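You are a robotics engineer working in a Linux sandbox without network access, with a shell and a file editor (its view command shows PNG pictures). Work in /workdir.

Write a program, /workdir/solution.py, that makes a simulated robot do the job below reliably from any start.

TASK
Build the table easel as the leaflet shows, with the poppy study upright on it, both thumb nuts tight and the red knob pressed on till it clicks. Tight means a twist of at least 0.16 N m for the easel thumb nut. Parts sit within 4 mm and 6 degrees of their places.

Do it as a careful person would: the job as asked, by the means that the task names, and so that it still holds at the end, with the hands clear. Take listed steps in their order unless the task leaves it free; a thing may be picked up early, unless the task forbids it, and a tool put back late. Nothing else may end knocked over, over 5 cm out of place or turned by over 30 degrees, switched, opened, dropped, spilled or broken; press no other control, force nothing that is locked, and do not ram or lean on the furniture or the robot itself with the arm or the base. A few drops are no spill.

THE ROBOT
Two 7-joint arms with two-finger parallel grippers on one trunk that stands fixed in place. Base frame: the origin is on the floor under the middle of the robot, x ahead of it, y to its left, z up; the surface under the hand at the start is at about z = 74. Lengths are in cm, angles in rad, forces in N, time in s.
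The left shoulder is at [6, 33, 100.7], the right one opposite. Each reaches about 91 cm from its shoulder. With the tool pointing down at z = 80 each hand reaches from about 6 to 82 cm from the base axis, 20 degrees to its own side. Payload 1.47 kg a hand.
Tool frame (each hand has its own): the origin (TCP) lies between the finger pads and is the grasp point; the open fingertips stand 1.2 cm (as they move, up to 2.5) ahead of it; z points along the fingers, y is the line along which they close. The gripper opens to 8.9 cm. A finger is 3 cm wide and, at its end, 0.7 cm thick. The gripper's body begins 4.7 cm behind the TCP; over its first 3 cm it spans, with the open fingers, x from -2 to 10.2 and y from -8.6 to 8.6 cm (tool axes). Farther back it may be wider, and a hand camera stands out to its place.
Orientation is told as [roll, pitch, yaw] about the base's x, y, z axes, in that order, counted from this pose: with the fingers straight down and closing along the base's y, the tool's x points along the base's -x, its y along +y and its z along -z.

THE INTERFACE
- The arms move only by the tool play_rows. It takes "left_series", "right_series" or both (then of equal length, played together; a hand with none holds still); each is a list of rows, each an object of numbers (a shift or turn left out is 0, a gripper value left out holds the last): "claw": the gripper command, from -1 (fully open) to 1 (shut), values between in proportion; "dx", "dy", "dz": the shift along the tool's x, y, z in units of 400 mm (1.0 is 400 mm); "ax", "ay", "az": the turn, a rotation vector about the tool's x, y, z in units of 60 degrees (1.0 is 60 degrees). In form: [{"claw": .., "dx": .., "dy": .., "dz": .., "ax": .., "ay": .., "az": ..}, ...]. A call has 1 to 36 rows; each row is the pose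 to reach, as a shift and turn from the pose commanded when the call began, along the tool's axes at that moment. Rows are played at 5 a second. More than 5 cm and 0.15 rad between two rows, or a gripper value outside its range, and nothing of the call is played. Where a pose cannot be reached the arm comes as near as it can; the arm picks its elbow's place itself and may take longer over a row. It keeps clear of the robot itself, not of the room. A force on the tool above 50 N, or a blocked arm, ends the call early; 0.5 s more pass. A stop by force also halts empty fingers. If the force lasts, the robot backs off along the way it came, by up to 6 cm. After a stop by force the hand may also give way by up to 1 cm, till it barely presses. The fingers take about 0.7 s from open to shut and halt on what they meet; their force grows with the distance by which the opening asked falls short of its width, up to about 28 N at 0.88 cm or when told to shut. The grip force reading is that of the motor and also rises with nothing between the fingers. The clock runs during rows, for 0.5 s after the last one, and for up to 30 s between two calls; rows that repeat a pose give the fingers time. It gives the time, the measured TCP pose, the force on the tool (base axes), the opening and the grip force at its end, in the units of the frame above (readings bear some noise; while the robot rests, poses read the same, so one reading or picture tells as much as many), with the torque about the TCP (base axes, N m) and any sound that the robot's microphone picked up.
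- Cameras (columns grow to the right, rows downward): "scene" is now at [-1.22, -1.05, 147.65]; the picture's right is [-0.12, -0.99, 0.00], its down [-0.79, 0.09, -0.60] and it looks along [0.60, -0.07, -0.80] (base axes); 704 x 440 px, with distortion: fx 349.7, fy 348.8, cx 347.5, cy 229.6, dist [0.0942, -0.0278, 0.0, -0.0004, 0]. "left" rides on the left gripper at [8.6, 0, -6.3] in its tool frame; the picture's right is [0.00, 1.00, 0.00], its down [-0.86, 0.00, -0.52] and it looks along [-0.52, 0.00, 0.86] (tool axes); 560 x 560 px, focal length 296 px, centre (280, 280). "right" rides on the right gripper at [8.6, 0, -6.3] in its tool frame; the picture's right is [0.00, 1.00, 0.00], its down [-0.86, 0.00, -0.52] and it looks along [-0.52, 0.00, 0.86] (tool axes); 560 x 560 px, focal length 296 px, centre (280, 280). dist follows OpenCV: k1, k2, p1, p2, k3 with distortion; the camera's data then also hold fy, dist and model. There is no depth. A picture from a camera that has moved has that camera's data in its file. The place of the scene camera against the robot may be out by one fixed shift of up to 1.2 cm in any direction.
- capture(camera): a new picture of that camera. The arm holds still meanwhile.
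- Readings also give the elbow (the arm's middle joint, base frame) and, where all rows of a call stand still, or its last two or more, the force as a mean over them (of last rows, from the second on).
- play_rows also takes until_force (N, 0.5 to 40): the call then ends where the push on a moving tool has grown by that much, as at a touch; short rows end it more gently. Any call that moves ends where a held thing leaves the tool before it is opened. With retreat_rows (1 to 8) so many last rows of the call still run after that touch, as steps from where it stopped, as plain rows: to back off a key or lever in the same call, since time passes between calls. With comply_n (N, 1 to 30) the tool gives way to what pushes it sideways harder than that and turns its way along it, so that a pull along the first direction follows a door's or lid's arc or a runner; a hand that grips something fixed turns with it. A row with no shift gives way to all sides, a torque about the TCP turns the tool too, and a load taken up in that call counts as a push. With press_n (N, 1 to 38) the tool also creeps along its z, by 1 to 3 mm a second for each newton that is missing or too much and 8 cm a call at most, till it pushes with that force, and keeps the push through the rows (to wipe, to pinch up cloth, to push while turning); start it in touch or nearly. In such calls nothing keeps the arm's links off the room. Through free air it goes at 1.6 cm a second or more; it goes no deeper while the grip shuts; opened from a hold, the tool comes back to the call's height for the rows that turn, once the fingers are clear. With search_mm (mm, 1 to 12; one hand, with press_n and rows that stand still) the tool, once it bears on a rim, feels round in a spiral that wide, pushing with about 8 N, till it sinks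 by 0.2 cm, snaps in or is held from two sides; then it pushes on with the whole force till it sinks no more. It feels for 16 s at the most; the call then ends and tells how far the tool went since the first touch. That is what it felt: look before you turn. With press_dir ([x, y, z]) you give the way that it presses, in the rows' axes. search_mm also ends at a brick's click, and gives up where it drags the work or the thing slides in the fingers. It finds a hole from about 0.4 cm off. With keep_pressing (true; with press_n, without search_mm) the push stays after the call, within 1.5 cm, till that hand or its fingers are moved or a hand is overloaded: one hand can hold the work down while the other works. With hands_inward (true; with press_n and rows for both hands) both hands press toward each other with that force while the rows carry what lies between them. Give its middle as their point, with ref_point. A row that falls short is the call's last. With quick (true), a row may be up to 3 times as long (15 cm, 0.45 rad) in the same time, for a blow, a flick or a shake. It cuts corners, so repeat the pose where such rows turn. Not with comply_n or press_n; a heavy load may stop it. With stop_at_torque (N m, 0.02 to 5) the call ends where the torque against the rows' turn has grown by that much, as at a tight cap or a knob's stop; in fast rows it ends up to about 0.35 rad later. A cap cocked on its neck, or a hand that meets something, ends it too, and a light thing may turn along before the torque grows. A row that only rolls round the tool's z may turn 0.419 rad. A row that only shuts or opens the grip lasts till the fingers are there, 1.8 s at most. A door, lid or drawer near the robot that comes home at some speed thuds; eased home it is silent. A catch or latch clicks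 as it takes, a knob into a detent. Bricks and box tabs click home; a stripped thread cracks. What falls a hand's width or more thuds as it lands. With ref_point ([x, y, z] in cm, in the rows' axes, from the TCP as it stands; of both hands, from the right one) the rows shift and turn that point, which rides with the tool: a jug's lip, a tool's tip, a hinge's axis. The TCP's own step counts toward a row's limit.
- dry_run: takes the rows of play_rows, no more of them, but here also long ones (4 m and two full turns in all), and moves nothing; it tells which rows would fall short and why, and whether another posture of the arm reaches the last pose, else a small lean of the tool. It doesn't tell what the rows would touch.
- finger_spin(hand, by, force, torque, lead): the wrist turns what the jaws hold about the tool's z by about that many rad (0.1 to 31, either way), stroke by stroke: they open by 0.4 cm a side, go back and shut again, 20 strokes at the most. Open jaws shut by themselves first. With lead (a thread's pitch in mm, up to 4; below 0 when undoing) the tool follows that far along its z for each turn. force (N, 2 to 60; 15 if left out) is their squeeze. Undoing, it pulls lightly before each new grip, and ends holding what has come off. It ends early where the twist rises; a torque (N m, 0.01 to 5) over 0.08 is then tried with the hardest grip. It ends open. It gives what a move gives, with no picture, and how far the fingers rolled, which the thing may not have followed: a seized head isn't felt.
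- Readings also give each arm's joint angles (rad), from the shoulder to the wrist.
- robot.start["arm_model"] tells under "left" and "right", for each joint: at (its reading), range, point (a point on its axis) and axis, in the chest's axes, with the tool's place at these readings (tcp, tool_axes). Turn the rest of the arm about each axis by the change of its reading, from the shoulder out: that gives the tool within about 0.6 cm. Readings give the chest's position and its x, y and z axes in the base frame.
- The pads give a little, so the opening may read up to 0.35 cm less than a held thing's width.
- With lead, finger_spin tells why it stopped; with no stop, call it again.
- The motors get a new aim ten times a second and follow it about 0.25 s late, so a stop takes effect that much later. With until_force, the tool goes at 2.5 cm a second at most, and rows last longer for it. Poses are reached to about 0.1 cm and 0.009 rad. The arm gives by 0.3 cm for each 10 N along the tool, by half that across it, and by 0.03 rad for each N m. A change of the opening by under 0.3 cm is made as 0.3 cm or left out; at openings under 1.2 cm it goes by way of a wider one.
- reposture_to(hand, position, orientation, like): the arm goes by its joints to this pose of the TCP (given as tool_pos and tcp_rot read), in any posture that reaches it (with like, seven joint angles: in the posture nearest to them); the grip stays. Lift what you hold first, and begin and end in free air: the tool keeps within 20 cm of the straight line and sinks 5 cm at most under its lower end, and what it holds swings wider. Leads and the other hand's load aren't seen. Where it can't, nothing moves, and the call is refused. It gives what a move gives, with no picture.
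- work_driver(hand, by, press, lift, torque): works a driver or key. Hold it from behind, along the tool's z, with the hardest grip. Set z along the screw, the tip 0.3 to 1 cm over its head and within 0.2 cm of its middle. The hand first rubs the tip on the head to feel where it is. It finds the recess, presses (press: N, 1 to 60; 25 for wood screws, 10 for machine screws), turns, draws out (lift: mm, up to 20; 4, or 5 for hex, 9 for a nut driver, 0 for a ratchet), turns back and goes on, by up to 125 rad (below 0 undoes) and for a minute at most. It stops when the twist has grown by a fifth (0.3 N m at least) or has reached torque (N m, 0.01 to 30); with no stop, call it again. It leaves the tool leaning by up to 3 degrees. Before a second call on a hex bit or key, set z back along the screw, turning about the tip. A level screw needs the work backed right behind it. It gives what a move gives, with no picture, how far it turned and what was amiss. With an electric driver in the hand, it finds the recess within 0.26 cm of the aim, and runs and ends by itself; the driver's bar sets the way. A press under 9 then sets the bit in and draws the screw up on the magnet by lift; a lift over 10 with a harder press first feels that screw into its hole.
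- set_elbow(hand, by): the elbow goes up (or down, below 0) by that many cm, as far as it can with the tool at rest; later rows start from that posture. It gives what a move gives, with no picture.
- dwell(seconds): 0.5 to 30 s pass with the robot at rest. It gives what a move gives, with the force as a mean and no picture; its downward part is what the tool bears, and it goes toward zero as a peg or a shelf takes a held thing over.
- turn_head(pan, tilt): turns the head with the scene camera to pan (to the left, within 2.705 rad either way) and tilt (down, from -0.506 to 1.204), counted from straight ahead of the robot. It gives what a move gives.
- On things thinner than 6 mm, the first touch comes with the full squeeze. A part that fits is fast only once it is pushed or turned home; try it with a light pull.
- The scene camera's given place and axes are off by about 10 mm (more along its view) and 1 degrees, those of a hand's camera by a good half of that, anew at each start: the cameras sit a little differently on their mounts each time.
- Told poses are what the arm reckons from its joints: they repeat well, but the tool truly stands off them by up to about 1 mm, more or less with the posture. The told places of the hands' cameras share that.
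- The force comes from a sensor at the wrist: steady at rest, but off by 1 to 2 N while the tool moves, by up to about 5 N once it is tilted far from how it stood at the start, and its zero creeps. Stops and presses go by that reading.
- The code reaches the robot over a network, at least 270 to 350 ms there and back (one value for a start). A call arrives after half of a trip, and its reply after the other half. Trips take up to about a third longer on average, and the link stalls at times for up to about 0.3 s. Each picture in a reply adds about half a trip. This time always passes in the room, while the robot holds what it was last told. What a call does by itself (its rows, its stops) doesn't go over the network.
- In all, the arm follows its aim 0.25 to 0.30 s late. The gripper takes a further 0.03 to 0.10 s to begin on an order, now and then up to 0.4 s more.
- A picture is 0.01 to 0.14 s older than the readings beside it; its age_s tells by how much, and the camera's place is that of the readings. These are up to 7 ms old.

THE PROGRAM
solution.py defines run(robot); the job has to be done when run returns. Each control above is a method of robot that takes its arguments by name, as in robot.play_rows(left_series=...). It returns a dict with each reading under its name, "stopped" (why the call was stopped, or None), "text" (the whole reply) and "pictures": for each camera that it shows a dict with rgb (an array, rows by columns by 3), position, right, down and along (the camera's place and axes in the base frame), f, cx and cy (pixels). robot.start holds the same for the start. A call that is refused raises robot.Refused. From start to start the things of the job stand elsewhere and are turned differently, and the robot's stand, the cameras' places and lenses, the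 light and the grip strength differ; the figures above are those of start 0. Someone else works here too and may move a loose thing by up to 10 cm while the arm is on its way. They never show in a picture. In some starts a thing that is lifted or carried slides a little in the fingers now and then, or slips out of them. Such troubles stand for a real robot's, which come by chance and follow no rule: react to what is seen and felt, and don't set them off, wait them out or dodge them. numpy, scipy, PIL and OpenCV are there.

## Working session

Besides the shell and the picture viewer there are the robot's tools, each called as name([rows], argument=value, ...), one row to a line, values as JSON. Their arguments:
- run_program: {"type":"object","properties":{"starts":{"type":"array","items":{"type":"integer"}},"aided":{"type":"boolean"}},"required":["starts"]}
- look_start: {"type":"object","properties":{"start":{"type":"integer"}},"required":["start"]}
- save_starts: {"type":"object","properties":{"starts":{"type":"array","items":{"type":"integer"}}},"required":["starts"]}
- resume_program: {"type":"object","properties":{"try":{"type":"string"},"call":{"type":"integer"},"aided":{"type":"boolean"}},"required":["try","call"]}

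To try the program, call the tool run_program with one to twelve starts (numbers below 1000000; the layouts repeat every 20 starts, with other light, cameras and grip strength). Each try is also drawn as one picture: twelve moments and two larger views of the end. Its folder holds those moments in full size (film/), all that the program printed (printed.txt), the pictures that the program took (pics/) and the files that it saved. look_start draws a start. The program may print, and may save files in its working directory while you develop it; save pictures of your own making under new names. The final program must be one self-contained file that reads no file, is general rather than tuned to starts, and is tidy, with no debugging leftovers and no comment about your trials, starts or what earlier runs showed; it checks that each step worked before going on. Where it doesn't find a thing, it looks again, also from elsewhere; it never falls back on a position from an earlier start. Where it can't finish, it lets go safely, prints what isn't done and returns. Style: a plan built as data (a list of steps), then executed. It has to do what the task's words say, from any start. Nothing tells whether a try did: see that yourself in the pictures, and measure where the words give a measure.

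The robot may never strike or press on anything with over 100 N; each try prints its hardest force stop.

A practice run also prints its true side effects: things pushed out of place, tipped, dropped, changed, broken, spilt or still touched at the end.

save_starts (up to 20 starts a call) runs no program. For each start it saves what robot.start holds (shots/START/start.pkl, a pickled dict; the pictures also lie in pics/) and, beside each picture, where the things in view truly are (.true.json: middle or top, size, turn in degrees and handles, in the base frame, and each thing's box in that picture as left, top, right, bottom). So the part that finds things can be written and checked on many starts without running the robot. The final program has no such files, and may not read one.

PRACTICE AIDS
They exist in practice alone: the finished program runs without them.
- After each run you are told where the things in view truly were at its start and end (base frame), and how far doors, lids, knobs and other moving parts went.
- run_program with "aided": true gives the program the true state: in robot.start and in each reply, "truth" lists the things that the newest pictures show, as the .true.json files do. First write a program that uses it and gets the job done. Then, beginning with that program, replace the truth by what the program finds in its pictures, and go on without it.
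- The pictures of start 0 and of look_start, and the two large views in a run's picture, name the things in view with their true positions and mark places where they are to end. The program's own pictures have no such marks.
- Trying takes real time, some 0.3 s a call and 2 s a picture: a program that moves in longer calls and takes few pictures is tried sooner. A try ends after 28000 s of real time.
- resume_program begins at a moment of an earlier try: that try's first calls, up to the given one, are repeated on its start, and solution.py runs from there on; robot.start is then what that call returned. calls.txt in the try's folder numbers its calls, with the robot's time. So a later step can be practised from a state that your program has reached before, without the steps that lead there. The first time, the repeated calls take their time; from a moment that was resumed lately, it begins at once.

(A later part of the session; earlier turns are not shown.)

```bash
cd /workdir; rm -rf src_027; cp -r src src_027; python3 final.py solution.py; python3 final.py; python3 v/unused.py; sed -n 1,420p solution.py
```

```text
2924 lines
2924 lines
unused def __add__
unused def __getitem__
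unused def __post_init__
"""Builds the table easel from its loose parts, in the order of the leaflet.

The hand cameras are calibrated on the easel base. Every part is found by its colour and outline
and then located by fitting its edges. A part is gripped in a way that suits both its pick-up and
its place, lined up with its place by sight, pushed home by feel and checked by sight. The job
itself is the list PLAN near the end of the file; run() carries it out.

Lengths are in cm, angles in rad, poses are 4 x 4 matrices in the robot's base frame.
"""
import collections
import contextlib
import functools
import itertools
from dataclasses import dataclass, field

import cv2
import numpy as np
from scipy import ndimage
from scipy.sparse.csgraph import dijkstra
from scipy.spatial.transform import Rotation

# ---------------------------------------------------------------------------- poses and boxes

X, Y, Z = np.eye(3)
SAME = np.eye(4)
PI = np.pi
TABLE = 74.0


def unit(v):
    v = np.asarray(v, float)
    return v / np.maximum(np.linalg.norm(v, axis=-1, keepdims=True), 1e-12)


def pose(position=(0, 0, 0), axes=None):
    T = np.eye(4)
    T[:3, 3] = position
    if axes is not None:
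        T[:3, :3] = axes
    return T


def shift(x=0.0, y=0.0, z=0.0):
    return pose((x, y, z))


def turn(axis, angle):
    return pose(axes=cv2.Rodrigues(np.asarray(axis, float) * angle)[0])


def flat(x, y, yaw):
    """A pose on the table, or an array of them."""
    T = np.tile(SAME, np.shape(x) + (1, 1))
    T[..., :3, :3] = Rotation.from_rotvec(np.multiply.outer(yaw, Z)).as_matrix()
    T[..., 0, 3], T[..., 1, 3], T[..., 2, 3] = x, y, TABLE
    return T


def inv(T):
    return pose(-T[:3, :3].T @ T[:3, 3], T[:3, :3].T)


def moved(T, points):
    return np.asarray(points, float) @ T[:3, :3].T + T[:3, 3]


def from_twist(v):
    """The pose for a shift (first three numbers) and a rotation vector (last three)."""
    return pose(v[:3], cv2.Rodrigues(np.array(v[3:], float))[0])


def to_twist(T):
    return np.r_[T[:3, 3], Rotation.from_matrix(T[:3, :3]).as_rotvec()]


def gap(A, B):
    """Distance and angle between two poses."""
    v = to_twist(inv(A) @ B)
    return np.linalg.norm(v[:3]), np.linalg.norm(v[3:])


def between(A, B, shares):
    v = to_twist(inv(A) @ B)
    return [A @ from_twist(v * s) for s in shares]


def yaw_of(T):
    return np.arctan2(T[1, 0], T[0, 0])


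def along(T, way, shares):
    """The pose, or each of the poses, shifted by each share of a vector."""
    poses = np.repeat(np.asarray(T)[..., None, :, :], len(shares), -3)
    poses[..., :3, 3] += np.outer(shares, way)
    return poses


def aligned(T, other, axis):
    """The axes of T, turned just enough to share one of their own directions with the other."""
    a, b = T[:3, :3] @ axis, other[:3, :3] @ axis
    return turn(unit(np.cross(a, b)), np.arccos(np.clip(a @ b, -1, 1)))[:3, :3] @ T[:3, :3]


def wrapped(angle):
    return (angle + PI) % (2 * PI) - PI


class Boxes:
    """A set of oriented boxes: middles, axes (as columns) and half sizes."""

    def __init__(self, middle=(), axes=(), half=()):
        self.middle = np.reshape(np.asarray(middle, float), (-1, 3))
        self.axes = np.reshape(np.asarray(axes, float), (-1, 3, 3))
        self.half = np.reshape(np.asarray(half, float), (-1, 3))

    @staticmethod
    def of(*corner_pairs):
        lo, hi = np.array(corner_pairs, float).transpose(1, 0, 2)
        return Boxes((lo + hi) / 2, [np.eye(3)] * len(lo), abs(hi - lo) / 2)

    @staticmethod
    def join(sets):
        sets = [Boxes()] + list(sets)
        return Boxes(*(np.concatenate([getattr(s, k) for s in sets])
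                       for k in ("middle", "axes", "half")))

    def __len__(self):
        return len(self.middle)

    def __add__(self, other):
        return Boxes.join([self, other])

    def __getitem__(self, index):
        return Boxes(self.middle[index], self.axes[index], self.half[index])

    def at(self, T):
        """The boxes carried to one pose, or to each of several poses in turn."""
        T = np.reshape(T, (-1, 1, 4, 4))
        middle = (T[..., :3, :3] @ self.middle[..., None])[..., 0] + T[..., :3, 3]
        return Boxes(middle, T[..., :3, :3] @ self.axes, np.tile(self.half, (len(T), 1)))

    def grown(self, by):
        return Boxes(self.middle, self.axes, np.maximum(self.half + by, 0.01))

    def extent(self):
        return (abs(self.axes) @ self.half[..., None])[..., 0]

    def corners(self):
        signs = np.array(list(itertools.product((-1, 1), repeat=3)))
        return self.middle[:, None] + (self.half[:, None] * signs) @ self.axes.transpose(0, 2, 1)

    def hide(self, points, eye):
        """Which of the points have a box between them and the eye."""
        if not len(self) or not len(points):
            return np.zeros(len(points), bool)
        start = ((eye - self.middle)[:, None] @ self.axes)
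        way = (points - eye) @ self.axes
        way = np.where(abs(way) < 1e-9, 1e-9, way)
        a, b = (-self.half[:, None] - start) / way, (self.half[:, None] - start) / way
        enter, leave = np.minimum(a, b).max(2), np.maximum(a, b).min(2)
        return ((enter < leave) & (enter < 1) & (leave > 0)).any(0)

    def touch(self, others, within=0.0):
        return bool((self.clearance(others, within + 0.1) < within).any())

    def gaps(self, poses, others, enough=3.0):
        """The least gap to the others, with the boxes carried to each of the poses."""
        return self.at(poses).clearance(others, enough).reshape(-1, len(self)).min(1)

    def clearance(self, others, enough=3.0):
        """For each box its gap to the nearest of the others, by separating axes."""
        result = np.full(len(self), float(enough))
        if not len(self) or not len(others):
            return result
        near = np.ones((len(self), len(others)), bool)
        mine, theirs = self.extent() + enough, others.extent()
        for k in range(3):
            near &= (abs(self.middle[:, k, None] - others.middle[:, k])
                     < mine[:, k, None] + theirs[:, k])
        i, j = np.nonzero(near)
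        C = self.axes[i].transpose(0, 2, 1) @ others.axes[j]
        t = ((others.middle[j] - self.middle[i])[:, None] @ self.axes[i])[:, 0]
        a, b, A = self.half[i], others.half[j], abs(C)
        best = np.maximum((abs(t) - a - (A @ b[..., None])[..., 0]).max(1),
                          (abs(t[:, None] @ C)[:, 0] - b - (a[:, None] @ A)[:, 0]).max(1))
        for m, n in itertools.product(range(3), repeat=2):
            m1, m2, n1, n2 = (m + 1) % 3, (m + 2) % 3, (n + 1) % 3, (n + 2) % 3
            apart = (abs(t[:, m2] * C[:, m1, n] - t[:, m1] * C[:, m2, n])
                     - a[:, m1] * A[:, m2, n] - a[:, m2] * A[:, m1, n]
                     - b[:, n1] * A[:, m, n2] - b[:, n2] * A[:, m, n1])
            length = np.sqrt(np.maximum(1 - C[:, m, n] ** 2, 0))
            best = np.maximum(best, np.where(length > 0.05, apart / (length + 1e-9), -np.inf))
        np.minimum.at(result, i, best)
        return result


# ---------------------------------------------------------------------------- shapes

def even_ranks(n):
    """n numbers in 0..1 such that those under any limit lie evenly along the list."""
    return (np.arange(n) * 0.61803398875 + 0.3) % 1


class Shape:
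    """What a thing looks like (edge points, round flanks) and the room that it takes (boxes)."""
    SPACING = 0.12

    def __init__(self):
        self.edges = np.zeros((0, 14))    # point, tangent, the two faces' normals, rank, spacing
        self.flanks = []
        self.marks = []
        self.hull = Boxes()
        self.core = Boxes()

    @property
    def body(self):
        """The hull without pegs and studs."""
        volume = self.hull.half.prod(1)
        return self.hull[volume > 0.03 * volume.max()]

    def mark(self, look, normal, *points):
        """Points that have a telling look from the side of the normal."""
        self.marks.append((look, np.array(points, float), normal))
        return self

    def _add(self, points, tangents, normal_a, normal_b, spacing):
        n = len(points)
        columns = [np.broadcast_to(v, (n, 3)) for v in (points, tangents, normal_a, normal_b)]
        columns += [even_ranks(n), [spacing] * n]
        self.edges = np.vstack([self.edges, np.column_stack(columns)])
        return self

    def line(self, a, b, normal_a, normal_b):
        a, b = np.asarray(a, float), np.asarray(b, float)
        length = np.linalg.norm(b - a)
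        inset = min(0.12, length / 3) / length
        shares = np.linspace(inset, 1 - inset, max(1, int(length / self.SPACING) - 1))
        return self._add(a + shares[:, None] * (b - a), unit(b - a), normal_a, normal_b,
                         self.SPACING)

    def ring(self, middle, axis, radius, hole=False, faces=((1, 0), (0, 1))):
        """A round edge; faces gives its two faces' normals as (along the axis, outward)."""
        n = max(24, int(2 * PI * radius / self.SPACING))
        a = (np.arange(n)[:, None] + 0.5) * 2 * PI / n
        u = unit(np.cross(axis, X if abs(axis[0]) < 0.5 else Y))
        out = np.cos(a) * u + np.sin(a) * np.cross(axis, u)
        normals = [unit(s * axis + r * out) for s, r in (((1, 0), (1, 0)) if hole else faces)]
        return self._add(middle + radius * out, np.cross(axis, out), *normals, 2 * PI * radius / n)

    def window(self, x, y, z, half_x, half_y, side=1):
        """The rim of an oblong hole in a level face."""
        c = [(x + i * half_x, y + j * half_y, z) for i, j in ((-1, -1), (1, -1), (1, 1), (-1, 1))]
        for k in range(4):
            self.line(c[k - 1], c[k], side * Z, np.cross(Z, unit(np.subtract(c[k], c[k - 1]))))
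        return self

    def prism(self, outline, axis, lo, hi, ends=(True, True)):
        """A counter-clockwise outline, drawn out along x (outline in y, z) or z (in x, y)."""
        u, v, w = (Y, Z, X) if axis == "x" else (X, Y, Z)
        corners = np.array([a * u + b * v for a, b in outline])
        sides = np.roll(corners, -1, 0) - corners
        normals = unit(np.cross(sides, w))
        for k, corner in enumerate(corners):
            for level, face in itertools.compress(((lo, -w), (hi, w)), ends):
                self.line(corner + level * w, corner + sides[k] + level * w, normals[k], face)
            if np.cross(normals[k - 1], normals[k]) @ w > 0.55:
                self.line(corner + lo * w, corner + hi * w, normals[k - 1], normals[k])
        return self

    def solid(self, lo, hi):
        self.hull += Boxes.of((lo, hi))
        self.core += Boxes.of((lo, hi)).grown(-0.03)
        return self

    def slab(self, lo, hi, *holes):
        """A solid with oblong holes (x, y, half x, half y) through it, in their order along x."""
        ends = [lo[0], *(x + side * half for x, _, half, _ in holes for side in (-1, 1)), hi[0]]
        pieces = [((a, lo[1], lo[2]), (b, hi[1], hi[2])) for a, b in zip(ends[::2], ends[1::2])]
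        for x, y, half_x, half_y in holes:
            self.window(x, y, lo[2], half_x, half_y, -1).window(x, y, hi[2], half_x, half_y)
            pieces += [((x - half_x - 0.1, a, lo[2]), (x + half_x + 0.1, b, hi[2]))
                       for a, b in ((lo[1], y - half_y), (y + half_y, hi[1]))]
        self.hull += Boxes.of((lo, hi))
        self.core += Boxes.of(*pieces).grown(-0.03)
        return self

    def block(self, lo, hi):
        outline = [(lo[0], lo[1]), (hi[0], lo[1]), (hi[0], hi[1]), (lo[0], hi[1])]
        return self.prism(outline, "z", lo[2], hi[2]).solid(lo, hi)

    def rod(self, radius, lo, hi, axis=Z, ends=(True, True)):
        """A cylinder about an axis through the origin."""
        for level, side in itertools.compress(((lo, -axis), (hi, axis)), ends):
            self.ring(level * axis, side, radius)
        return self.cone((radius, lo), (radius, hi), axis)

    def cone(self, bottom, top, axis=Z):
        """A round flank between two pairs of radius and height."""
        (below, lo), (above, hi) = bottom, top
        self.flanks.append((lo * axis, hi * axis, below, above))
        upright, radius = SAME if axis[2] else turn(X, -PI / 2), (below + above) / 2
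        for angle in np.arange(4) * PI / 4 if radius > 1.5 else (0, PI / 2):
            wide, narrow = radius * np.array((0.97, 0.4) if radius > 1.5 else (1.0, 0.65))
            self.hull += Boxes.of(((-wide, -narrow, lo), (wide, narrow, hi))).at(
                upright @ turn(Z, angle))
        inner = 0.68 * min(below, above)
        self.core += Boxes.of(((-inner, -inner, lo + 0.03), (inner, inner, hi - 0.03))).at(upright)
        return self

    def outline(self, eye, spacing):
        """Points and tangents of the edges that face the eye, about spacing (rad) apart."""
        e = self.edges
        sight = eye - e[:, :3]
        distance = np.linalg.norm(sight, axis=1)
        facing = np.maximum((e[:, 6:9] * sight).sum(1), (e[:, 9:12] * sight).sum(1)) / distance
        across = np.linalg.norm(np.cross(e[:, 3:6], sight), axis=1) / distance
        keep = (facing > 0.03) & (e[:, 12] * spacing < e[:, 13] * across / distance)
        points, tangents = [e[keep, :3]], [e[keep, 3:6]]
        for a, b, near, other in self.flanks:
            length = np.linalg.norm(b - a)
            axis = (b - a) / length
            height = (eye - a) @ axis
            out = eye - a - height * axis
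            far, radius = np.linalg.norm(out), near + (other - near) * height / length
            if far > 1.2 * abs(radius):
                n = max(1, int(length * far / np.linalg.norm(eye - (a + b) / 2) ** 2 / spacing))
                for side in (-1, 1):
                    normal = (radius * out + side * np.sqrt(far ** 2 - radius ** 2)
                              * np.cross(axis, out)) / far ** 2
                    slant = b - a + (other - near) * normal
                    points.append(a + near * normal + (np.arange(n)[:, None] + 0.5) / n * slant)
                    tangents.append(np.tile(unit(slant), (n, 1)))
        points, tangents = np.vstack(points), np.vstack(tangents)
        keep = ~self.core.hide(points, eye)
        return points[keep], tangents[keep]


# ---------------------------------------------------------------------------- the gripper

DOWN = np.diag([-1.0, 1.0, -1.0])
CAMERA = shift(8.62, 0, -6.28) @ turn(Y, -0.5439) @ turn(Z, PI / 2)
WIDE_OPEN = 8.9
TIP_CORNER = 1.35
DRIFT = (0.08, 0.003)    # how far a tool truly stands off its told pose, in cm and rad


def finger_reach(opening):
    """How far the fingertips stand ahead of the TCP; they swing on 5.5 cm links."""
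    return np.sqrt(5.5 ** 2 - (opening / 2 - 0.904) ** 2) - 2.954


def hand_boxes(opening):
    """The gripper in its tool frame: fingertips, pads, knuckles, body, and last the camera."""
    tip, pad = finger_reach(opening), opening / 2
    fingers = [((-wide, side * pad, tip - root), (wide, side * (pad + thick), tip - end))
               for wide, thick, root, end in ((TIP_CORNER, 0.65, 0.3, 0), (1.6, 0.65, 1.3, 0.3),
                                              (1.6, 1.25, 3.7, 1.3), (1.3, 2.2, 5.0, 3.7))
               for side in (-1, 1)]
    links = 6 + 0.3 * opening
    return Boxes.of(*fingers, ((-1.3, -links, -9.5), (1.3, -pad, tip - 5)),
                    ((-1.3, pad, -9.5), (1.3, links, tip - 5)),
                    ((-2.1, -4, -7.7), (2.1, 4, -4.7)), ((-3.8, -5, -15), (3.8, 5, -7.7)),
                    ((-5.8, -3, -11.7), (-3.3, 3, -8)), ((-4.2, -4.2, -29), (4.2, 4.2, -15)),
                    ((3.5, -0.7, -12.5), (6.5, 0.7, -9.3)), ((6.5, -0.7, -10.5), (8.5, 0.7, -7.8)),
                    ((7.5, -1.5, -9.4), (11.0, 1.5, -5.8)))


# ---------------------------------------------------------------------------- fitting edges

COLOURS = dict(    # lower and upper bounds on View.tint
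    table=((-0.9, -0.06, -0.09), (0.5, 0.065, 0.11)),
    beech=((-0.45, 0.06, 0.05), (0.5, 0.3, 0.32)),
    walnut=((-2.0, 0.08, -0.15), (-0.28, 0.38, 0.22)),
    brass=((-1.5, -0.15, 0.36), (1.0, 0.4, 3.0)),
    red=((-2.0, 0.45, -1.0), (1.0, 3.0, 0.03)),
    clay=((-3.0, 0.38, -0.05), (1.0, 1.2, 0.5)),
    green=((-3.0, -3.0, -0.3), (0.0, -0.16, 0.2)),
    white=((-1.5, -0.15, -1.0), (1.0, 0.1, -0.1)),
    paper=((-1.5, -0.3, -1.0), (1.5, 0.1, -0.055)),
    poppy=((-2.0, 0.3, -1.0), (1.0, 3.0, 1.0)),
    dark=((-5.0, -1.0, -1.0), (-0.55, 1.0, 1.0)))


class Guess:
    """A pose, with what is expected of it: a home pose and the covariance of a twist from there."""

    def __init__(self, T=SAME, cm=0.1, rad=0.01):
        self.T = self.nominal = T
        self.doubt(cm, rad)

    def doubt(self, cm, rad, loose=1):
        """Opens the pose to a new fit. In the directions marked loose it is expected where it
        last was, in the others where it nominally belongs."""
        self.home = self.nominal @ from_twist(to_twist(inv(self.nominal) @ self.T) * loose)
        self.cov = np.diag(np.r_[np.ones(3) * cm, np.ones(3) * rad] ** 2)

    def settle(self, loose):
        """Takes it as having moved for good in the directions marked loose."""
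        self.nominal = self.nominal @ from_twist(to_twist(inv(self.nominal) @ self.T) * loose)


def resolve(chain):
    """The product of a chain of poses and guesses, and the frame of each guess in it."""
    T, frames = np.eye(4), []
    for link in chain:
        T = T @ (link.T if isinstance(link, Guess) else link)
        if isinstance(link, Guess):
            frames.append((link, T))
    return T, frames


class View:
    """One picture. The chain to its camera is the tool's told pose, its drift from there, and the
    camera's mount."""
    MIX = np.float32([[0.33, 0.45, 0.22], [1.3, -1.3, 0.0], [0.45, 0.45, -0.9]])

    def __init__(self, picture, chain, robot):
        self.rgb = np.asarray(picture["rgb"])[..., :3]
        self.chain, self.robot = chain, robot
        _, self.drift, self.mount = chain
```

```bash
cd /workdir; grep -n -i -E "LOG\(|SHOW\(|truth|open\(|pickle|trial|debug|TODO|as trouble|print\(|time\.sleep|\.npy|\.pkl" solution.py; python3 -m pyflakes solution.py 2>&1 | head; python3 -c "import importlib.util as u; s=u.spec_from_file_location('s','solution.py'); m=u.module_from_spec(s); s.loader.exec_module(m); print(len(m.PLAN),[p.name for p in m.PLAN])"
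```

```text
457:        logs = np.log(cv2.GaussianBlur(self.rgb.astype(np.float32), (0, 0), 0.8) + 8)
1481:            merit = shares.sum() - 0.06 * np.log(bounds).sum()
2902:            except Trouble as trouble:
2921:        print(f"Stopped: {reason}.")
2924:    print(f"Not done: {', '.join(undone)}." if undone else "The easel is built.")
python3.13: No module named pyflakes
Traceback (most recent call last):
  File "<string>", line 1, in <module>
    import importlib.util as u; s=u.spec_from_file_location('s','solution.py'); m=u.module_from_spec(s); s.loader.exec_module(m); print(len(m.PLAN),[p.name for p in m.PLAN])
                                                                                                         ~~~~~~~~~~~~~~~~~~~~^^^
  File "<frozen importlib._bootstrap_external>", line 1023, in exec_module
  File "<frozen importlib._bootstrap>", line 488, in _call_with_frames_removed
  File "/workdir/solution.py", line 2280, in <module>
    @dataclass(eq=False)
     ~~~~~~~~~^^^^^^^^^^
    return _process_class(cls, init, repr, eq, order, unsafe_hash,
                          frozen, match_args, kw_only, slots,
                          weakref_slot)
    and _is_type(type, cls, dataclasses, dataclasses.KW_ONLY,
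        ~~~~~~~~^^^^^^^^^^^^^^^^^^^^^^^^^^^^^^^^^^^^^^^^^^^^^
                 _is_kw_only))):
                 ^^^^^^^^^^^^
    ns = sys.modules.get(cls.__module__).__dict__
         ^^^^^^^^^^^^^^^^^^^^^^^^^^^^^^^^^^^^^^^^
AttributeError: 'NoneType' object has no attribute '__dict__'. Did you mean: '__dir__'?
```

```bash
cd /workdir; grep -n -E '^\s+\w+: "' src/*.py; python3 - <<'E'
from ed import sub
sub('j_build.py', 'otherwise: "Step" = None', 'otherwise: object = None')
E
grep -n -E '^\s+\w+: "' src/*.py
```

```text
src/j_build.py:24:    otherwise: "Step" = None
```

```bash
cd /workdir; rm -rf src_027; cp -r src src_027; python3 final.py solution.py; python3 -c "import importlib.util as u; s=u.spec_from_file_location('s','solution.py'); m=u.module_from_spec(s); s.loader.exec_module(m); print(len(m.PLAN),[p.name for p in m.PLAN])"; python3 -c "
ns={}
exec(compile(open('solution.py').read(),'solution.py','exec'),ns); print(len(ns['PLAN']))"; python3 -c "
ns={'__name__':'whatever'}
exec(compile(open('solution.py').read(),'solution.py','exec'),ns); print(len(ns['PLAN']))"; cp solution.py v/solution_027.py; md5sum solution.py
```

```text
2924 lines
19 ['base', 'right upright', 'left upright', 'right brace', 'left brace', 'right pin', 'left pin', 'ledge', 'mast', 'cross rail', 'right washer', 'left washer', 'right thumb nut', 'left thumb nut', 'poppy study', 'top clamp', 'red knob', 'water pot', 'brush beaker']
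19
19
b38b397f1b44e0580f3734ee2c3c72eb  solution.py
```

run_program(starts=[112,113,114,115,116,117,118,119,120,121,122,123])

```text
start 112: the program ran to its end; ended at 1384 s after 632 calls; force stops 0; side effects: none; picture: runs/027_start112/film.png
truly, at the start (base frame, cm): easel base middle [49.6, -8.5, 75.4], turned 86.0 degrees; easel upright middle [32.7, 29.0, 74.8], turned -95.0 degrees; easel brace middle [52.1, 15.1, 76.4], turned -82.0 degrees; shelf pin middle [29.2, -17.0, 76.0], turned -87.0 degrees; steel washer middle [29.5, -24.6, 75.6], turned -87.0 degrees; easel upright middle [37.3, 22.7, 74.8], turned -91.0 degrees; easel brace middle [53.8, 8.5, 76.4], turned -121.0 degrees; shelf pin middle [29.4, -20.8, 76.0], turned -87.0 degrees; steel washer middle [29.7, -28.4, 75.6], turned -87.0 degrees; easel ledge middle [33.8, 3.6, 75.1], turned 73.0 degrees; easel mast middle [34.2, 18.1, 74.5], turned -88.0 degrees; easel cross rail middle [23.3, -1.8, 74.6], turned 92.0 degrees; poppy study board middle [41.5, -31.4, 81.5], turned -106.0 degrees; top clamp middle [59.4, 24.7, 74.9], turned 22.0 degrees; small water pot middle [25.4, -36.6, 76.5], turned -60.0 degrees; brush beaker middle [54.0, -30.6, 77.1], turned 163.0 degrees
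truly, at the end (base frame, cm): easel base middle [48.9, -10.2, 75.4], turned 19.0 degrees; easel upright middle [55.3, -5.9, 84.6], turned 18.0 degrees; easel brace middle [40.2, -8.1, 77.2], turned 19.0 degrees; shelf pin middle [41.2, -10.7, 80.4], turned 20.0 degrees; easel upright middle [41.2, -10.9, 84.6], turned -162.0 degrees; easel brace middle [54.4, -3.1, 77.2], turned 19.0 degrees; shelf pin middle [55.3, -5.7, 80.4], turned 18.0 degrees; steel washer middle [41.2, -10.9, 93.3], turned -96.0 degrees; easel ledge middle [48.6, -9.3, 81.8], turned 19.0 degrees; easel mast middle [48.3, -8.3, 87.0], turned 19.0 degrees; easel cross rail middle [48.2, -8.4, 92.6], turned -160.0 degrees; poppy study board middle [49.0, -10.1, 88.9], turned 20.0 degrees; top clamp middle [48.5, -8.8, 96.0], turned 19.0 degrees; small water pot middle [44.0, -17.3, 77.3], turned -42.0 degrees; brush beaker middle [57.3, -12.7, 77.9], turned -177.0 degrees; easel thumb nut middle [55.3, -5.9, 94.1], turned -10.0 degrees
The easel is built.

start 113: the program ran to its end; ended at 1268 s after 585 calls; force stops 0; side effects: none; picture: runs/027_start113/film.png
truly, at the start (base frame, cm): easel base middle [52.3, -10.3, 75.4], turned -86.0 degrees; easel upright middle [39.3, 32.3, 74.8], turned -87.0 degrees; easel brace middle [46.5, 4.6, 76.4], turned -97.0 degrees; shelf pin middle [37.4, -15.9, 76.0], turned -119.0 degrees; steel washer middle [33.7, -22.5, 75.6], turned -119.0 degrees; easel upright middle [42.0, 25.0, 74.8], turned -82.0 degrees; easel brace middle [53.0, 6.3, 76.4], turned -101.0 degrees; shelf pin middle [35.6, -19.2, 76.0], turned -119.0 degrees; steel washer middle [31.9, -25.8, 75.6], turned -119.0 degrees; easel ledge middle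 [37.7, 1.5, 75.1], turned -91.0 degrees; easel mast middle [47.3, 19.0, 74.5], turned -88.0 degrees; easel cross rail middle [32.1, 5.7, 74.6], turned 89.0 degrees; poppy study board middle [63.6, -34.0, 81.5], turned -96.0 degrees; top clamp middle [65.7, 26.0, 74.9], turned 101.0 degrees; small water pot middle [30.4, -8.6, 76.5], turned 80.0 degrees; brush beaker middle [35.2, -42.6, 77.1], turned -167.0 degrees
truly, at the end (base frame, cm): easel base middle [51.6, -7.3, 75.4], turned -10.0 degrees; easel upright middle [44.6, -4.0, 84.6], turned 169.0 degrees; easel brace middle [45.1, -1.1, 77.2], turned -10.0 degrees; easel brace middle [59.8, -3.8, 77.2], turned -10.0 degrees; easel ledge middle [51.7, -6.3, 81.8], turned -10.0 degrees; easel mast middle [52.0, -5.3, 87.0], turned 170.0 degrees; easel cross rail middle [51.9, -5.3, 92.6], turned 170.0 degrees; poppy study board middle [51.6, -7.2, 88.9], turned -10.0 degrees; top clamp middle [51.9, -5.8, 96.0], turned -10.0 degrees; small water pot middle [43.9, -11.0, 77.3], turned 27.0 degrees; brush beaker middle [57.6, -13.4, 77.9], turned -147.0 degrees; easel thumb nut middle [59.3, -6.6, 94.1], turned 132.0 degrees; easel thumb nut middle [44.6, -4.0, 94.1], turned -51.0 degrees; mast knob middle [52.0, -5.3, 99.6], turned 76.0 degrees; green tube middle [35.7, 45.1, 74.8], turned 8.0 degrees; yellow putty middle [47.3, 44.5, 74.8], turned -82.0 degrees
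The easel is built.

start 114: the program ran to its end; ended at 1474 s after 652 calls; force stops 0; side effects: none; picture: runs/027_start114/film.png
truly, at the start (base frame, cm): easel base middle [70.8, -5.5, 75.4], turned 80.0 degrees; easel upright middle [56.7, 28.6, 74.8], turned -80.0 degrees; easel brace middle [63.4, 10.1, 76.4], turned -72.0 degrees; shelf pin middle [48.7, -13.8, 76.0], turned -108.0 degrees; steel washer middle [46.3, -21.1, 75.6], turned -108.0 degrees; easel upright middle [58.3, 23.6, 74.8], turned -90.0 degrees; easel brace middle [78.1, 11.2, 76.4], turned -89.0 degrees; shelf pin middle [47.5, -17.4, 76.0], turned -108.0 degrees; steel washer middle [45.2, -24.7, 75.6], turned -108.0 degrees; easel ledge middle [53.5, 4.2, 75.1], turned -97.0 degrees; easel mast middle [62.0, 18.8, 74.5], turned -84.0 degrees; easel cross rail middle [45.7, 4.3, 74.6], turned -91.0 degrees; poppy study board middle [60.9, -30.5, 81.5], turned -107.0 degrees; top clamp middle [68.1, 38.0, 74.9], turned 177.0 degrees; small water pot middle [51.7, -44.0, 76.5], turned -168.0 degrees; brush beaker middle [78.0, -32.2, 77.1], turned 12.0 degrees
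truly, at the end (base frame, cm): easel base middle [53.1, 1.8, 75.4], turned 15.0 degrees; easel upright middle [59.8, 5.6, 84.6], turned -166.0 degrees; easel brace middle [59.1, 8.4, 77.2], turned 15.0 degrees; shelf pin middle [59.8, 5.6, 80.4], turned 14.0 degrees; steel washer middle [59.8, 5.6, 93.3], turned -143.0 degrees; easel upright middle [45.4, 1.7, 84.6], turned -166.0 degrees; easel brace middle [44.6, 4.6, 77.2], turned 15.0 degrees; easel ledge middle [52.8, 2.7, 81.8], turned 15.0 degrees; easel mast middle [52.6, 3.7, 87.0], turned -165.0 degrees; easel cross rail middle [52.6, 3.7, 92.6], turned -164.0 degrees; poppy study board middle [53.1, 1.8, 88.9], turned 16.0 degrees; top clamp middle [52.8, 3.2, 96.1], turned 15.0 degrees; small water pot middle [47.6, -4.9, 77.3], turned -151.0 degrees; brush beaker middle [61.2, -1.2, 77.9], turned 58.0 degrees; easel thumb nut middle [45.4, 1.7, 94.1], turned -135.0 degrees; easel thumb nut middle [59.7, 5.6, 94.1], turned 55.0 degrees
The easel is built.

start 115: the program ran to its end; ended at 1451 s after 638 calls; force stops 0; side effects: none; picture: runs/027_start115/film.png
truly, at the start (base frame, cm): easel base middle [55.7, -8.6, 75.4], turned -91.0 degrees; easel upright middle [38.3, 24.9, 74.8], turned -108.0 degrees; easel brace middle [42.4, 6.6, 76.4], turned -91.0 degrees; shelf pin middle [33.8, -23.0, 76.0], turned -97.0 degrees; steel washer middle [33.0, -30.6, 75.6], turned -97.0 degrees; easel upright middle [41.8, 16.9, 74.8], turned -92.0 degrees; easel brace middle [60.0, 6.0, 76.4], turned -96.0 degrees; shelf pin middle [33.4, -26.8, 76.0], turned -97.0 degrees; steel washer middle [32.5, -34.4, 75.6], turned -97.0 degrees; easel ledge middle [40.1, -7.8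, 75.1], turned -98.0 degrees; easel mast middle [51.1, 10.6, 74.5], turned -92.0 degrees; easel cross rail middle [31.0, -9.6, 74.6], turned -82.0 degrees; poppy study board middle [57.0, -33.8, 81.5], turned -63.0 degrees; top clamp middle [61.4, 27.9, 74.9], turned -31.0 degrees; small water pot middle [43.5, -30.8, 76.5], turned 131.0 degrees; brush beaker middle [35.5, -44.5, 77.1], turned 64.0 degrees
truly, at the end (base frame, cm): easel base middle [51.8, -10.6, 75.4], turned -4.0 degrees; easel upright middle [44.5, -8.1, 84.6], turned 175.0 degrees; easel brace middle [59.7, -6.2, 77.2], turned -4.0 degrees; easel brace middle [44.7, -5.2, 77.2], turned -4.0 degrees; easel ledge middle [51.9, -9.6, 81.8], turned -4.0 degrees; easel mast middle [52.0, -8.6, 87.0], turned -4.0 degrees; easel cross rail middle [52.0, -8.7, 92.6], turned -4.0 degrees; poppy study board middle [51.8, -10.6, 88.9], turned -4.0 degrees; top clamp middle [52.0, -9.2, 96.1], turned -4.0 degrees; small water pot middle [44.5, -15.1, 77.3], turned 127.0 degrees; brush beaker middle [58.5, -16.1, 77.9], turned 75.0 degrees; easel thumb nut middle [59.4, -9.1, 94.1], turned -138.0 degrees; easel thumb nut middle [44.5, -8.1, 94.1], turned -171.0 degrees; mast knob middle [52.1, -8.6, 99.6], turned -117.0 degrees; green tube middle [35.7, 40.1, 74.8], turned 8.0 degrees; yellow putty middle [47.3, 39.5, 74.8], turned -82.0 degrees
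The easel is built.

start 116: the program ran to its end; ended at 1739 s after 834 calls; force stops 0; side effects: none; picture: runs/027_start116/film.png
truly, at the start (base frame, cm): easel base middle [69.8, -8.1, 75.4], turned 91.0 degrees; easel upright middle [54.6, 25.2, 74.8], turned -106.0 degrees; easel brace middle [57.0, -0.9, 76.4], turned -91.0 degrees; shelf pin middle [48.1, -29.8, 76.0], turned -97.0 degrees; steel washer middle [47.2, -37.3, 75.6], turned -97.0 degrees; easel upright middle [46.9, 18.2, 74.8], turned -86.0 degrees; easel brace middle [66.7, 6.6, 76.4], turned -109.0 degrees; shelf pin middle [47.7, -33.5, 76.0], turned -97.0 degrees; steel washer middle [46.8, -41.1, 75.6], turned -97.0 degrees; easel ledge middle [48.3, -2.5, 75.1], turned -77.0 degrees; easel mast middle [50.8, 13.8, 74.5], turned -89.0 degrees; easel cross rail middle [38.4, 0.2, 74.6], turned -87.0 degrees; poppy study board middle [64.3, -28.9, 81.5], turned -87.0 degrees; top clamp middle [81.3, 17.1, 74.9], turned -154.0 degrees; small water pot middle [72.3, -26.2, 76.5], turned 4.0 degrees; brush beaker middle [57.1, -17.4, 77.1], turned -35.0 degrees
truly, at the end (base frame, cm): easel base middle [53.9, -4.0, 75.4], turned 18.0 degrees; easel upright middle [46.2, -4.4, 84.6], turned -164.0 degrees; easel brace middle [59.6, 3.0, 77.2], turned 18.0 degrees; easel upright middle [60.4, 0.2, 84.6], turned -162.0 degrees; easel brace middle [45.3, -1.6, 77.2], turned 18.0 degrees; easel ledge middle [53.6, -3.0, 81.8], turned 18.0 degrees; easel mast middle [53.3, -2.0, 87.0], turned -162.0 degrees; easel cross rail middle [53.2, -2.1, 92.6], turned -162.0 degrees; poppy study board middle [54.0, -3.9, 88.9], turned 18.0 degrees; top clamp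 middle [53.5, -2.5, 96.0], turned 18.0 degrees; small water pot middle [48.8, -10.9, 77.3], turned 44.0 degrees; brush beaker middle [62.1, -6.6, 77.9], turned 89.0 degrees; easel thumb nut middle [60.4, 0.2, 94.1], turned 71.0 degrees; easel thumb nut middle [46.2, -4.4, 94.1], turned -48.0 degrees; mast knob middle [53.3, -2.0, 99.6], turned 140.0 degrees; green tube middle [45.7, 40.1, 74.8], turned 8.0 degrees
The easel is built.

start 117: the program ran to its end; ended at 1268 s after 555 calls; force stops 0; side effects: none; picture: runs/027_start117/film.png
truly, at the start (base frame, cm): easel base middle [60.8, -3.9, 75.4], turned -16.0 degrees; easel upright middle [49.8, 33.9, 74.8], turned -78.0 degrees; easel brace middle [51.7, 11.5, 76.4], turned -110.0 degrees; shelf pin middle [35.9, -15.4, 76.0], turned -85.0 degrees; steel washer middle [36.5, -23.0, 75.6], turned -85.0 degrees; easel upright middle [55.2, 27.0, 74.8], turned -80.0 degrees; easel brace middle [71.1, 11.2, 76.4], turned -68.0 degrees; shelf pin middle [36.2, -19.2, 76.0], turned -85.0 degrees; steel washer middle [36.9, -26.8, 75.6], turned -85.0 degrees; easel ledge middle [41.5, 2.4, 75.1], turned 95.0 degrees; easel mast middle [51.1, 18.1, 74.5], turned -90.0 degrees; easel cross rail middle [34.0, -2.4, 74.6], turned -93.0 degrees; poppy study board middle [53.9, -32.4, 81.5], turned -76.0 degrees; top clamp middle [70.7, 18.5, 74.9], turned -138.0 degrees; small water pot middle [42.1, -44.7, 76.5], turned 101.0 degrees; brush beaker middle [65.1, -25.8, 77.1], turned -106.0 degrees
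truly, at the end (base frame, cm): easel base middle [59.0, -9.7, 75.4], turned 0.0 degrees; easel upright middle [51.5, -7.7, 84.6], turned 178.0 degrees; easel brace middle [66.5, -4.8, 77.2], turned 0.0 degrees; shelf pin middle [66.5, -7.6, 80.4], turned 0.0 degrees; easel upright middle [66.5, -7.8, 84.6], turned 179.0 degrees; easel brace middle [51.5, -4.8, 77.2], turned 0.0 degrees; shelf pin middle [51.5, -7.6, 80.4], turned -2.0 degrees; easel ledge middle [59.0, -8.7, 81.8], turned 0.0 degrees; easel mast middle [59.0, -7.7, 87.0], turned -180.0 degrees; easel cross rail middle [58.9, -7.8, 92.6], turned -180.0 degrees; poppy study board middle [59.1, -9.7, 88.9], turned 0.0 degrees; top clamp middle [59.1, -8.2, 96.0], turned 0.0 degrees; small water pot middle [52.0, -14.7, 77.3], turned 124.0 degrees; brush beaker middle [66.0, -14.7, 77.9], turned -101.0 degrees; easel thumb nut middle [51.5, -7.7, 94.1], turned 80.0 degrees; easel thumb nut middle [66.5, -7.8, 94.1], turned 45.0 degrees
The easel is built.

start 118: the program ran to its end; ended at 1160 s after 574 calls; force stops 0; side effects: ea nut1 is still touched; picture: runs/027_start118/film.png
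truly, at the start (base frame, cm): easel base middle [60.7, -6.0, 75.4], turned -76.0 degrees; easel upright middle [50.4, 31.2, 74.8], turned -96.0 degrees; easel brace middle [52.9, 11.1, 76.4], turned -57.0 degrees; shelf pin middle [41.9, -21.8, 76.0], turned -108.0 degrees; steel washer middle [39.5, -29.1, 75.6], turned -108.0 degrees; easel upright middle [42.9, 24.8, 74.8], turned -101.0 degrees; easel brace middle [71.1, 9.5, 76.4], turned -87.0 degrees; shelf pin middle [40.7, -25.4, 76.0], turned -108.0 degrees; steel washer middle [38.3, -32.7, 75.6], turned -108.0 degrees; easel ledge middle [42.1, -3.3, 75.1], turned -97.0 degrees; easel mast middle [50.2, 15.4, 74.5], turned -90.0 degrees; easel cross rail middle [34.5, 9.3, 74.6], turned -89.0 degrees; poppy study board middle [59.9, -28.2, 81.5], turned -67.0 degrees; top clamp middle [58.8, 39.4, 74.9], turned 5.0 degrees; small water pot middle [59.5, -44.1, 76.5], turned 48.0 degrees; brush beaker middle [46.1, -44.2, 77.1], turned -104.0 degrees
truly, at the end (base frame, cm): easel base middle [59.2, -10.1, 75.4], turned -1.0 degrees; easel upright middle [66.8, -8.2, 84.6], turned 178.0 degrees; easel brace middle [66.8, -5.3, 77.2], turned -1.0 degrees; shelf pin middle [66.8, -8.3, 80.4], turned -2.0 degrees; easel upright middle [51.8, -8.0, 84.7], turned -1.0 degrees; easel brace middle [51.8, -5.1, 77.2], turned -1.0 degrees; shelf pin middle [51.8, -7.7, 80.4], turned -2.0 degrees; steel washer middle [51.8, -8.1, 93.4], turned -46.0 degrees; easel ledge middle [59.3, -9.1, 81.8], turned -1.0 degrees; easel mast middle [59.3, -8.1, 87.0], turned 180.0 degrees; easel cross rail middle [59.3, -8.2, 92.6], turned -1.0 degrees; poppy study board middle [59.9, -28.2, 81.5], turned -67.0 degrees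; top clamp middle [58.8, 39.4, 74.9], turned 5.0 degrees; small water pot middle [59.5, -44.1, 76.5], turned 48.0 degrees; brush beaker middle [46.1, -44.2, 77.1], turned -104.0 degrees; easel thumb nut middle [66.8, -8.2, 94.1], turned 97.0 degrees
Stopped: the nut can be neither set down nor handed over.
Not done: left thumb nut, poppy study, top clamp, red knob, water pot, brush beaker.

start 119: the program ran to its end; ended at 1301 s after 583 calls; force stops 0; side effects: none; picture: runs/027_start119/film.png
truly, at the start (base frame, cm): easel base middle [55.5, -13.4, 75.4], turned -107.0 degrees; easel upright middle [43.1, 27.1, 74.8], turned -122.0 degrees; easel brace middle [47.0, 3.5, 76.4], turned -103.0 degrees; shelf pin middle [37.1, -22.6, 76.0], turned -88.0 degrees; steel washer middle [37.3, -30.2, 75.6], turned -88.0 degrees; easel upright middle [41.7, 17.4, 74.8], turned -86.0 degrees; easel brace middle [53.4, 5.2, 76.4], turned -105.0 degrees; shelf pin middle [37.2, -26.4, 76.0], turned -88.0 degrees; steel washer middle [37.5, -34.0, 75.6], turned -88.0 degrees; easel ledge middle [39.0, -3.1, 75.1], turned -95.0 degrees; easel mast middle [47.5, 11.4, 74.5], turned -95.0 degrees; easel cross rail middle [29.9, -7.7, 74.6], turned -107.0 degrees; poppy study board middle [59.8, -37.4, 81.5], turned -115.0 degrees; top clamp middle [67.4, 20.2, 74.9], turned 45.0 degrees; small water pot middle [33.0, -41.8, 76.5], turned -23.0 degrees; brush beaker middle [38.3, -55.0, 77.1], turned -63.0 degrees
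truly, at the end (base frame, cm): easel base middle [57.0, -9.8, 75.4], turned 13.0 degrees; easel upright middle [49.3, -9.6, 84.6], turned -168.0 degrees; easel brace middle [63.2, -3.4, 77.2], turned 13.0 degrees; shelf pin middle [49.3, -9.6, 80.4], turned 11.0 degrees; steel washer middle [49.3, -9.7, 93.3], turned -152.0 degrees; easel upright middle [63.8, -6.2, 84.6], turned -168.0 degrees; easel brace middle [48.6, -6.8, 77.2], turned 14.0 degrees; easel ledge middle [56.8, -8.9, 81.8], turned 13.0 degrees; easel mast middle [56.6, -7.9, 87.0], turned -167.0 degrees; easel cross rail middle [56.5, -8.0, 92.6], turned -167.0 degrees; poppy study board middle [57.1, -9.8, 88.9], turned 13.0 degrees; top clamp middle [56.8, -8.4, 96.1], turned 13.0 degrees; small water pot middle [51.4, -16.4, 77.3], turned -126.0 degrees; brush beaker middle [65.0, -13.1, 77.9], turned -23.0 degrees; easel thumb nut middle [63.8, -6.2, 94.1], turned -113.0 degrees; easel thumb nut middle [49.3, -9.6, 94.1], turned -48.0 degrees
The easel is built.

start 120: the program ran to its end; ended at 1838 s after 878 calls; force stops 0; side effects: none; picture: runs/027_start120/film.png
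truly, at the start (base frame, cm): easel base middle [67.9, -10.3, 75.4], turned -70.0 degrees; easel upright middle [48.0, 31.8, 74.8], turned -68.0 degrees; easel brace middle [69.8, 6.6, 76.4], turned -80.0 degrees; shelf pin middle [43.4, -16.7, 76.0], turned -101.0 degrees; steel washer middle [41.9, -24.2, 75.6], turned -101.0 degrees; easel upright middle [61.0, 23.0, 74.8], turned -82.0 degrees; easel brace middle [76.5, 6.1, 76.4], turned -105.0 degrees; shelf pin middle [42.6, -20.4, 76.0], turned -101.0 degrees; steel washer middle [41.1, -27.9, 75.6], turned -101.0 degrees; easel ledge middle [51.7, 2.7, 75.1], turned -88.0 degrees; easel mast middle [61.3, 17.9, 74.5], turned -92.0 degrees; easel cross rail middle [36.8, 6.4, 74.6], turned 89.0 degrees; poppy study board middle [60.6, -36.3, 81.5], turned -66.0 degrees; top clamp middle [82.8, 20.4, 74.9], turned 176.0 degrees; small water pot middle [61.3, -51.4, 76.5], turned 131.0 degrees; brush beaker middle [51.0, -14.1, 77.1], turned 107.0 degrees
truly, at the end (base frame, cm): easel base middle [59.2, -12.5, 75.4], turned 6.0 degrees; easel upright middle [66.5, -9.7, 84.6], turned -175.0 degrees; easel brace middle [66.2, -6.8, 77.2], turned 6.0 degrees; shelf pin middle [66.5, -9.7, 80.4], turned 6.0 degrees; easel upright middle [51.6, -11.4, 84.6], turned -175.0 degrees; easel brace middle [51.3, -8.5, 77.2], turned 6.0 degrees; shelf pin middle [51.6, -11.3, 80.4], turned 5.0 degrees; easel ledge middle [59.1, -11.5, 81.8], turned 6.0 degrees; easel mast middle [59.1, -10.5, 87.0], turned -173.0 degrees; easel cross rail middle [59.0, -10.6, 92.6], turned 7.0 degrees; poppy study board middle [59.2, -12.5, 88.9], turned 7.0 degrees; top clamp middle [59.2, -11.0, 96.0], turned 7.0 degrees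; small water pot middle [52.9, -18.2, 77.3], turned 135.0 degrees; brush beaker middle [66.8, -16.7, 77.9], turned 40.0 degrees; easel thumb nut middle [66.5, -9.7, 94.1], turned -158.0 degrees; easel thumb nut middle [51.6, -11.4, 94.1], turned -40.0 degrees
The easel is built.

start 121: the program ran to its end; ended at 1397 s after 651 calls; force stops 0; side effects: none; picture: runs/027_start121/film.png
truly, at the start (base frame, cm): easel base middle [53.1, -20.8, 75.4], turned 93.0 degrees; easel upright middle [36.5, 20.7, 74.8], turned -110.0 degrees; easel brace middle [46.4, -4.9, 76.4], turned -59.0 degrees; shelf pin middle [32.7, -28.1, 76.0], turned -88.0 degrees; steel washer middle [32.9, -35.7, 75.6], turned -88.0 degrees; easel upright middle [40.1, 13.3, 74.8], turned -94.0 degrees; easel brace middle [64.0, -1.1, 76.4], turned -103.0 degrees; shelf pin middle [32.8, -31.9, 76.0], turned -88.0 degrees; steel washer middle [33.0, -39.5, 75.6], turned -88.0 degrees; easel ledge middle [38.5, -11.6, 75.1], turned -98.0 degrees; easel mast middle [44.0, 6.8, 74.5], turned -92.0 degrees; easel cross rail middle [28.9, -6.0, 74.6], turned -82.0 degrees; poppy study board middle [62.3, -45.3, 81.5], turned -66.0 degrees; top clamp middle [62.8, 7.4, 74.9], turned -36.0 degrees; small water pot middle [50.2, -39.4, 76.5], turned -55.0 degrees; brush beaker middle [39.7, -57.4, 77.1], turned -173.0 degrees
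truly, at the end (base frame, cm): easel base middle [50.9, -9.8, 75.4], turned 19.0 degrees; easel upright middle [43.2, -10.4, 84.6], turned -162.0 degrees; easel brace middle [56.4, -2.7, 77.2], turned 19.0 degrees; shelf pin middle [43.2, -10.4, 80.4], turned 17.0 degrees; easel upright middle [57.3, -5.4, 84.6], turned 18.0 degrees; easel brace middle [42.3, -7.6, 77.2], turned 19.0 degrees; shelf pin middle [57.3, -5.4, 80.4], turned 20.0 degrees; easel ledge middle [50.6, -8.8, 81.8], turned 19.0 degrees; easel mast middle [50.3, -7.9, 87.0], turned 19.0 degrees; easel cross rail middle [50.3, -7.9, 92.6], turned -161.0 degrees; poppy study board middle [51.0, -9.8, 88.9], turned 19.0 degrees; top clamp middle [50.6, -8.4, 96.0], turned 19.0 degrees; small water pot middle [46.0, -16.9, 77.3], turned 177.0 degrees; brush beaker middle [59.2, -12.2, 77.9], turned -91.0 degrees; easel thumb nut middle [43.3, -10.4, 94.1], turned -127.0 degrees; easel thumb nut middle [57.3, -5.4, 94.1], turned -56.0 degrees
The easel is built.

start 122: the program ran to its end; ended at 1321 s after 613 calls; force stops 0; side effects: none; picture: runs/027_start122/film.png
truly, at the start (base frame, cm): easel base middle [60.9, -11.0, 75.4], turned -76.0 degrees; easel upright middle [57.6, 29.9, 74.8], turned -90.0 degrees; easel brace middle [45.7, 6.0, 76.4], turned -65.0 degrees; shelf pin middle [40.9, -24.3, 76.0], turned -98.0 degrees; steel washer middle [39.9, -31.9, 75.6], turned -98.0 degrees; easel upright middle [50.7, 23.1, 74.8], turned -109.0 degrees; easel brace middle [64.1, 4.7, 76.4], turned -101.0 degrees; shelf pin middle [40.4, -28.1, 76.0], turned -98.0 degrees; steel washer middle [39.4, -35.6, 75.6], turned -98.0 degrees; easel ledge middle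 [43.4, -7.4, 75.1], turned -82.0 degrees; easel mast middle [48.6, 12.0, 74.5], turned -80.0 degrees; easel cross rail middle [34.2, -8.3, 74.6], turned 98.0 degrees; poppy study board middle [60.0, -34.2, 81.5], turned -89.0 degrees; top clamp middle [70.1, 11.1, 74.9], turned -112.0 degrees; small water pot middle [48.3, -30.3, 76.5], turned 3.0 degrees; brush beaker middle [40.1, -47.3, 77.1], turned 128.0 degrees
truly, at the end (base frame, cm): easel base middle [49.1, -7.1, 75.4], turned 8.0 degrees; easel upright middle [56.2, -4.1, 84.6], turned -173.0 degrees; easel brace middle [55.9, -1.2, 77.2], turned 8.0 degrees; shelf pin middle [56.2, -4.1, 80.4], turned 6.0 degrees; easel upright middle [41.4, -6.1, 84.6], turned -174.0 degrees; easel brace middle [41.0, -3.2, 77.2], turned 8.0 degrees; shelf pin middle [41.4, -6.2, 80.4], turned 7.0 degrees; steel washer middle [56.2, -4.1, 93.3], turned -63.0 degrees; easel ledge middle [49.0, -6.1, 81.8], turned 8.0 degrees; easel mast middle [48.8, -5.1, 87.0], turned 8.0 degrees; easel cross rail middle [48.8, -5.2, 92.6], turned 8.0 degrees; poppy study board middle [49.1, -7.1, 88.9], turned 8.0 degrees; top clamp middle [49.0, -5.6, 96.0], turned 8.0 degrees; small water pot middle [42.9, -13.0, 77.3], turned 12.0 degrees; brush beaker middle [56.8, -11.1, 77.9], turned 172.0 degrees; easel thumb nut middle [41.4, -6.2, 94.1], turned 153.0 degrees
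The easel is built.

start 123: the program ran to its end; ended at 1340 s after 627 calls; force stops 0; side effects: none; picture: runs/027_start123/film.png
truly, at the start (base frame, cm): easel base middle [56.3, -15.9, 75.4], turned 10.0 degrees; easel upright middle [42.9, 26.2, 74.8], turned -96.0 degrees; easel brace middle [55.1, 1.1, 76.4], turned -77.0 degrees; shelf pin middle [32.3, -19.0, 76.0], turned -76.0 degrees; steel washer middle [34.1, -26.4, 75.6], turned -76.0 degrees; easel upright middle [45.2, 18.6, 74.8], turned -101.0 degrees; easel brace middle [65.7, 3.7, 76.4], turned -103.0 degrees; shelf pin middle [33.2, -22.7, 76.0], turned -76.0 degrees; steel washer middle [35.0, -30.1, 75.6], turned -76.0 degrees; easel ledge middle [36.9, -4.1, 75.1], turned -95.0 degrees; easel mast middle [49.9, 11.7, 74.5], turned -82.0 degrees; easel cross rail middle [28.5, -2.1, 74.6], turned -94.0 degrees; poppy study board middle [54.8, -37.5, 81.5], turned -90.0 degrees; top clamp middle [72.3, 18.3, 74.9], turned 42.0 degrees; small water pot middle [65.4, -31.7, 76.5], turned -65.0 degrees; brush beaker middle [34.2, -44.2, 77.1], turned 109.0 degrees
truly, at the end (base frame, cm): easel base middle [49.6, -10.6, 75.4], turned 5.0 degrees; easel upright middle [42.0, -9.3, 84.6], turned -175.0 degrees; easel brace middle [56.6, -5.1, 77.2], turned 5.0 degrees; shelf pin middle [42.0, -9.4, 80.4], turned 4.0 degrees; easel upright middle [56.8, -8.0, 84.6], turned -176.0 degrees; easel brace middle [41.7, -6.4, 77.2], turned 5.0 degrees; shelf pin middle [56.9, -8.0, 80.4], turned 3.0 degrees; steel washer middle [42.0, -9.3, 93.3], turned -58.0 degrees; easel ledge middle [49.5, -9.6, 81.8], turned 5.0 degrees; easel mast middle [49.5, -8.6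, 87.0], turned -175.0 degrees; easel cross rail middle [49.5, -8.6, 92.6], turned -175.0 degrees; poppy study board middle [49.7, -10.6, 88.9], turned 5.0 degrees; top clamp middle [49.6, -9.1, 96.0], turned 5.0 degrees; small water pot middle [43.1, -16.2, 77.3], turned -35.0 degrees; brush beaker middle [57.0, -15.0, 77.9], turned 124.0 degrees; easel thumb nut middle [42.0, -9.3, 94.1], turned 96.0 degrees
The easel is built.
```

```bash
cd /workdir; python3 endview.py 027_start112 027_start113 027_start114 027_start115 027_start116 027_start117 027_start118 027_start119 027_start120 027_start121 027_start122 027_start123; tail -70 runs/027_start118/calls.txt | cut -c1-260
```

```text
504 1007.4 s capture
505 1009.6 s play_rows
506 1009.9 s capture
507 1010.3 s capture
508 1015.3 s reposture_to
509 1015.6 s capture
510 1017.7 s reposture_to
511 1024.4 s reposture_to
512 1024.7 s capture
513 1027.8 s reposture_to
514 1028.1 s capture
515 1032.5 s reposture_to
516 1032.8 s capture
517 1039.4 s reposture_to
518 1039.8 s capture
519 1043.1 s reposture_to
520 1043.4 s capture
521 1045.8 s play_rows
522 1046.1 s capture
523 1046.5 s capture
524 1051.1 s reposture_to
525 1053.5 s reposture_to
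526 1053.8 s capture
527 1057.8 s reposture_to
528 1061.7 s reposture_to
529 1062.0 s capture
530 1065.1 s reposture_to
531 1065.4 s capture
532 1069.9 s reposture_to
533 1070.2 s capture
534 1076.8 s reposture_to
535 1077.1 s capture
536 1080.6 s reposture_to
537 1080.9 s capture
538 1083.1 s play_rows
539 1083.4 s capture
540 1084.0 s capture
541 1088.3 s reposture_to
542 1090.3 s reposture_to
543 1090.6 s capture
544 1092.9 s reposture_to
545 1098.4 s reposture_to
546 1098.7 s capture
547 1101.8 s reposture_to
548 1102.3 s capture
549 1106.8 s reposture_to
550 1107.1 s capture
551 1113.6 s reposture_to
552 1114.0 s capture
553 1117.3 s reposture_to
554 1117.6 s capture
555 1119.9 s play_rows
556 1120.2 s capture
557 1120.7 s capture
558 1124.7 s reposture_to
559 1126.8 s reposture_to
560 1127.1 s capture
561 1130.8 s reposture_to
562 1135.0 s reposture_to
563 1135.3 s capture
564 1138.5 s reposture_to
565 1138.8 s capture
566 1143.3 s reposture_to
567 1143.7 s capture
568 1150.2 s reposture_to
569 1150.5 s capture
570 1153.9 s reposture_to
571 1154.2 s capture
572 1157.9 s reposture_to
573 1160.1 s reposture_to
```

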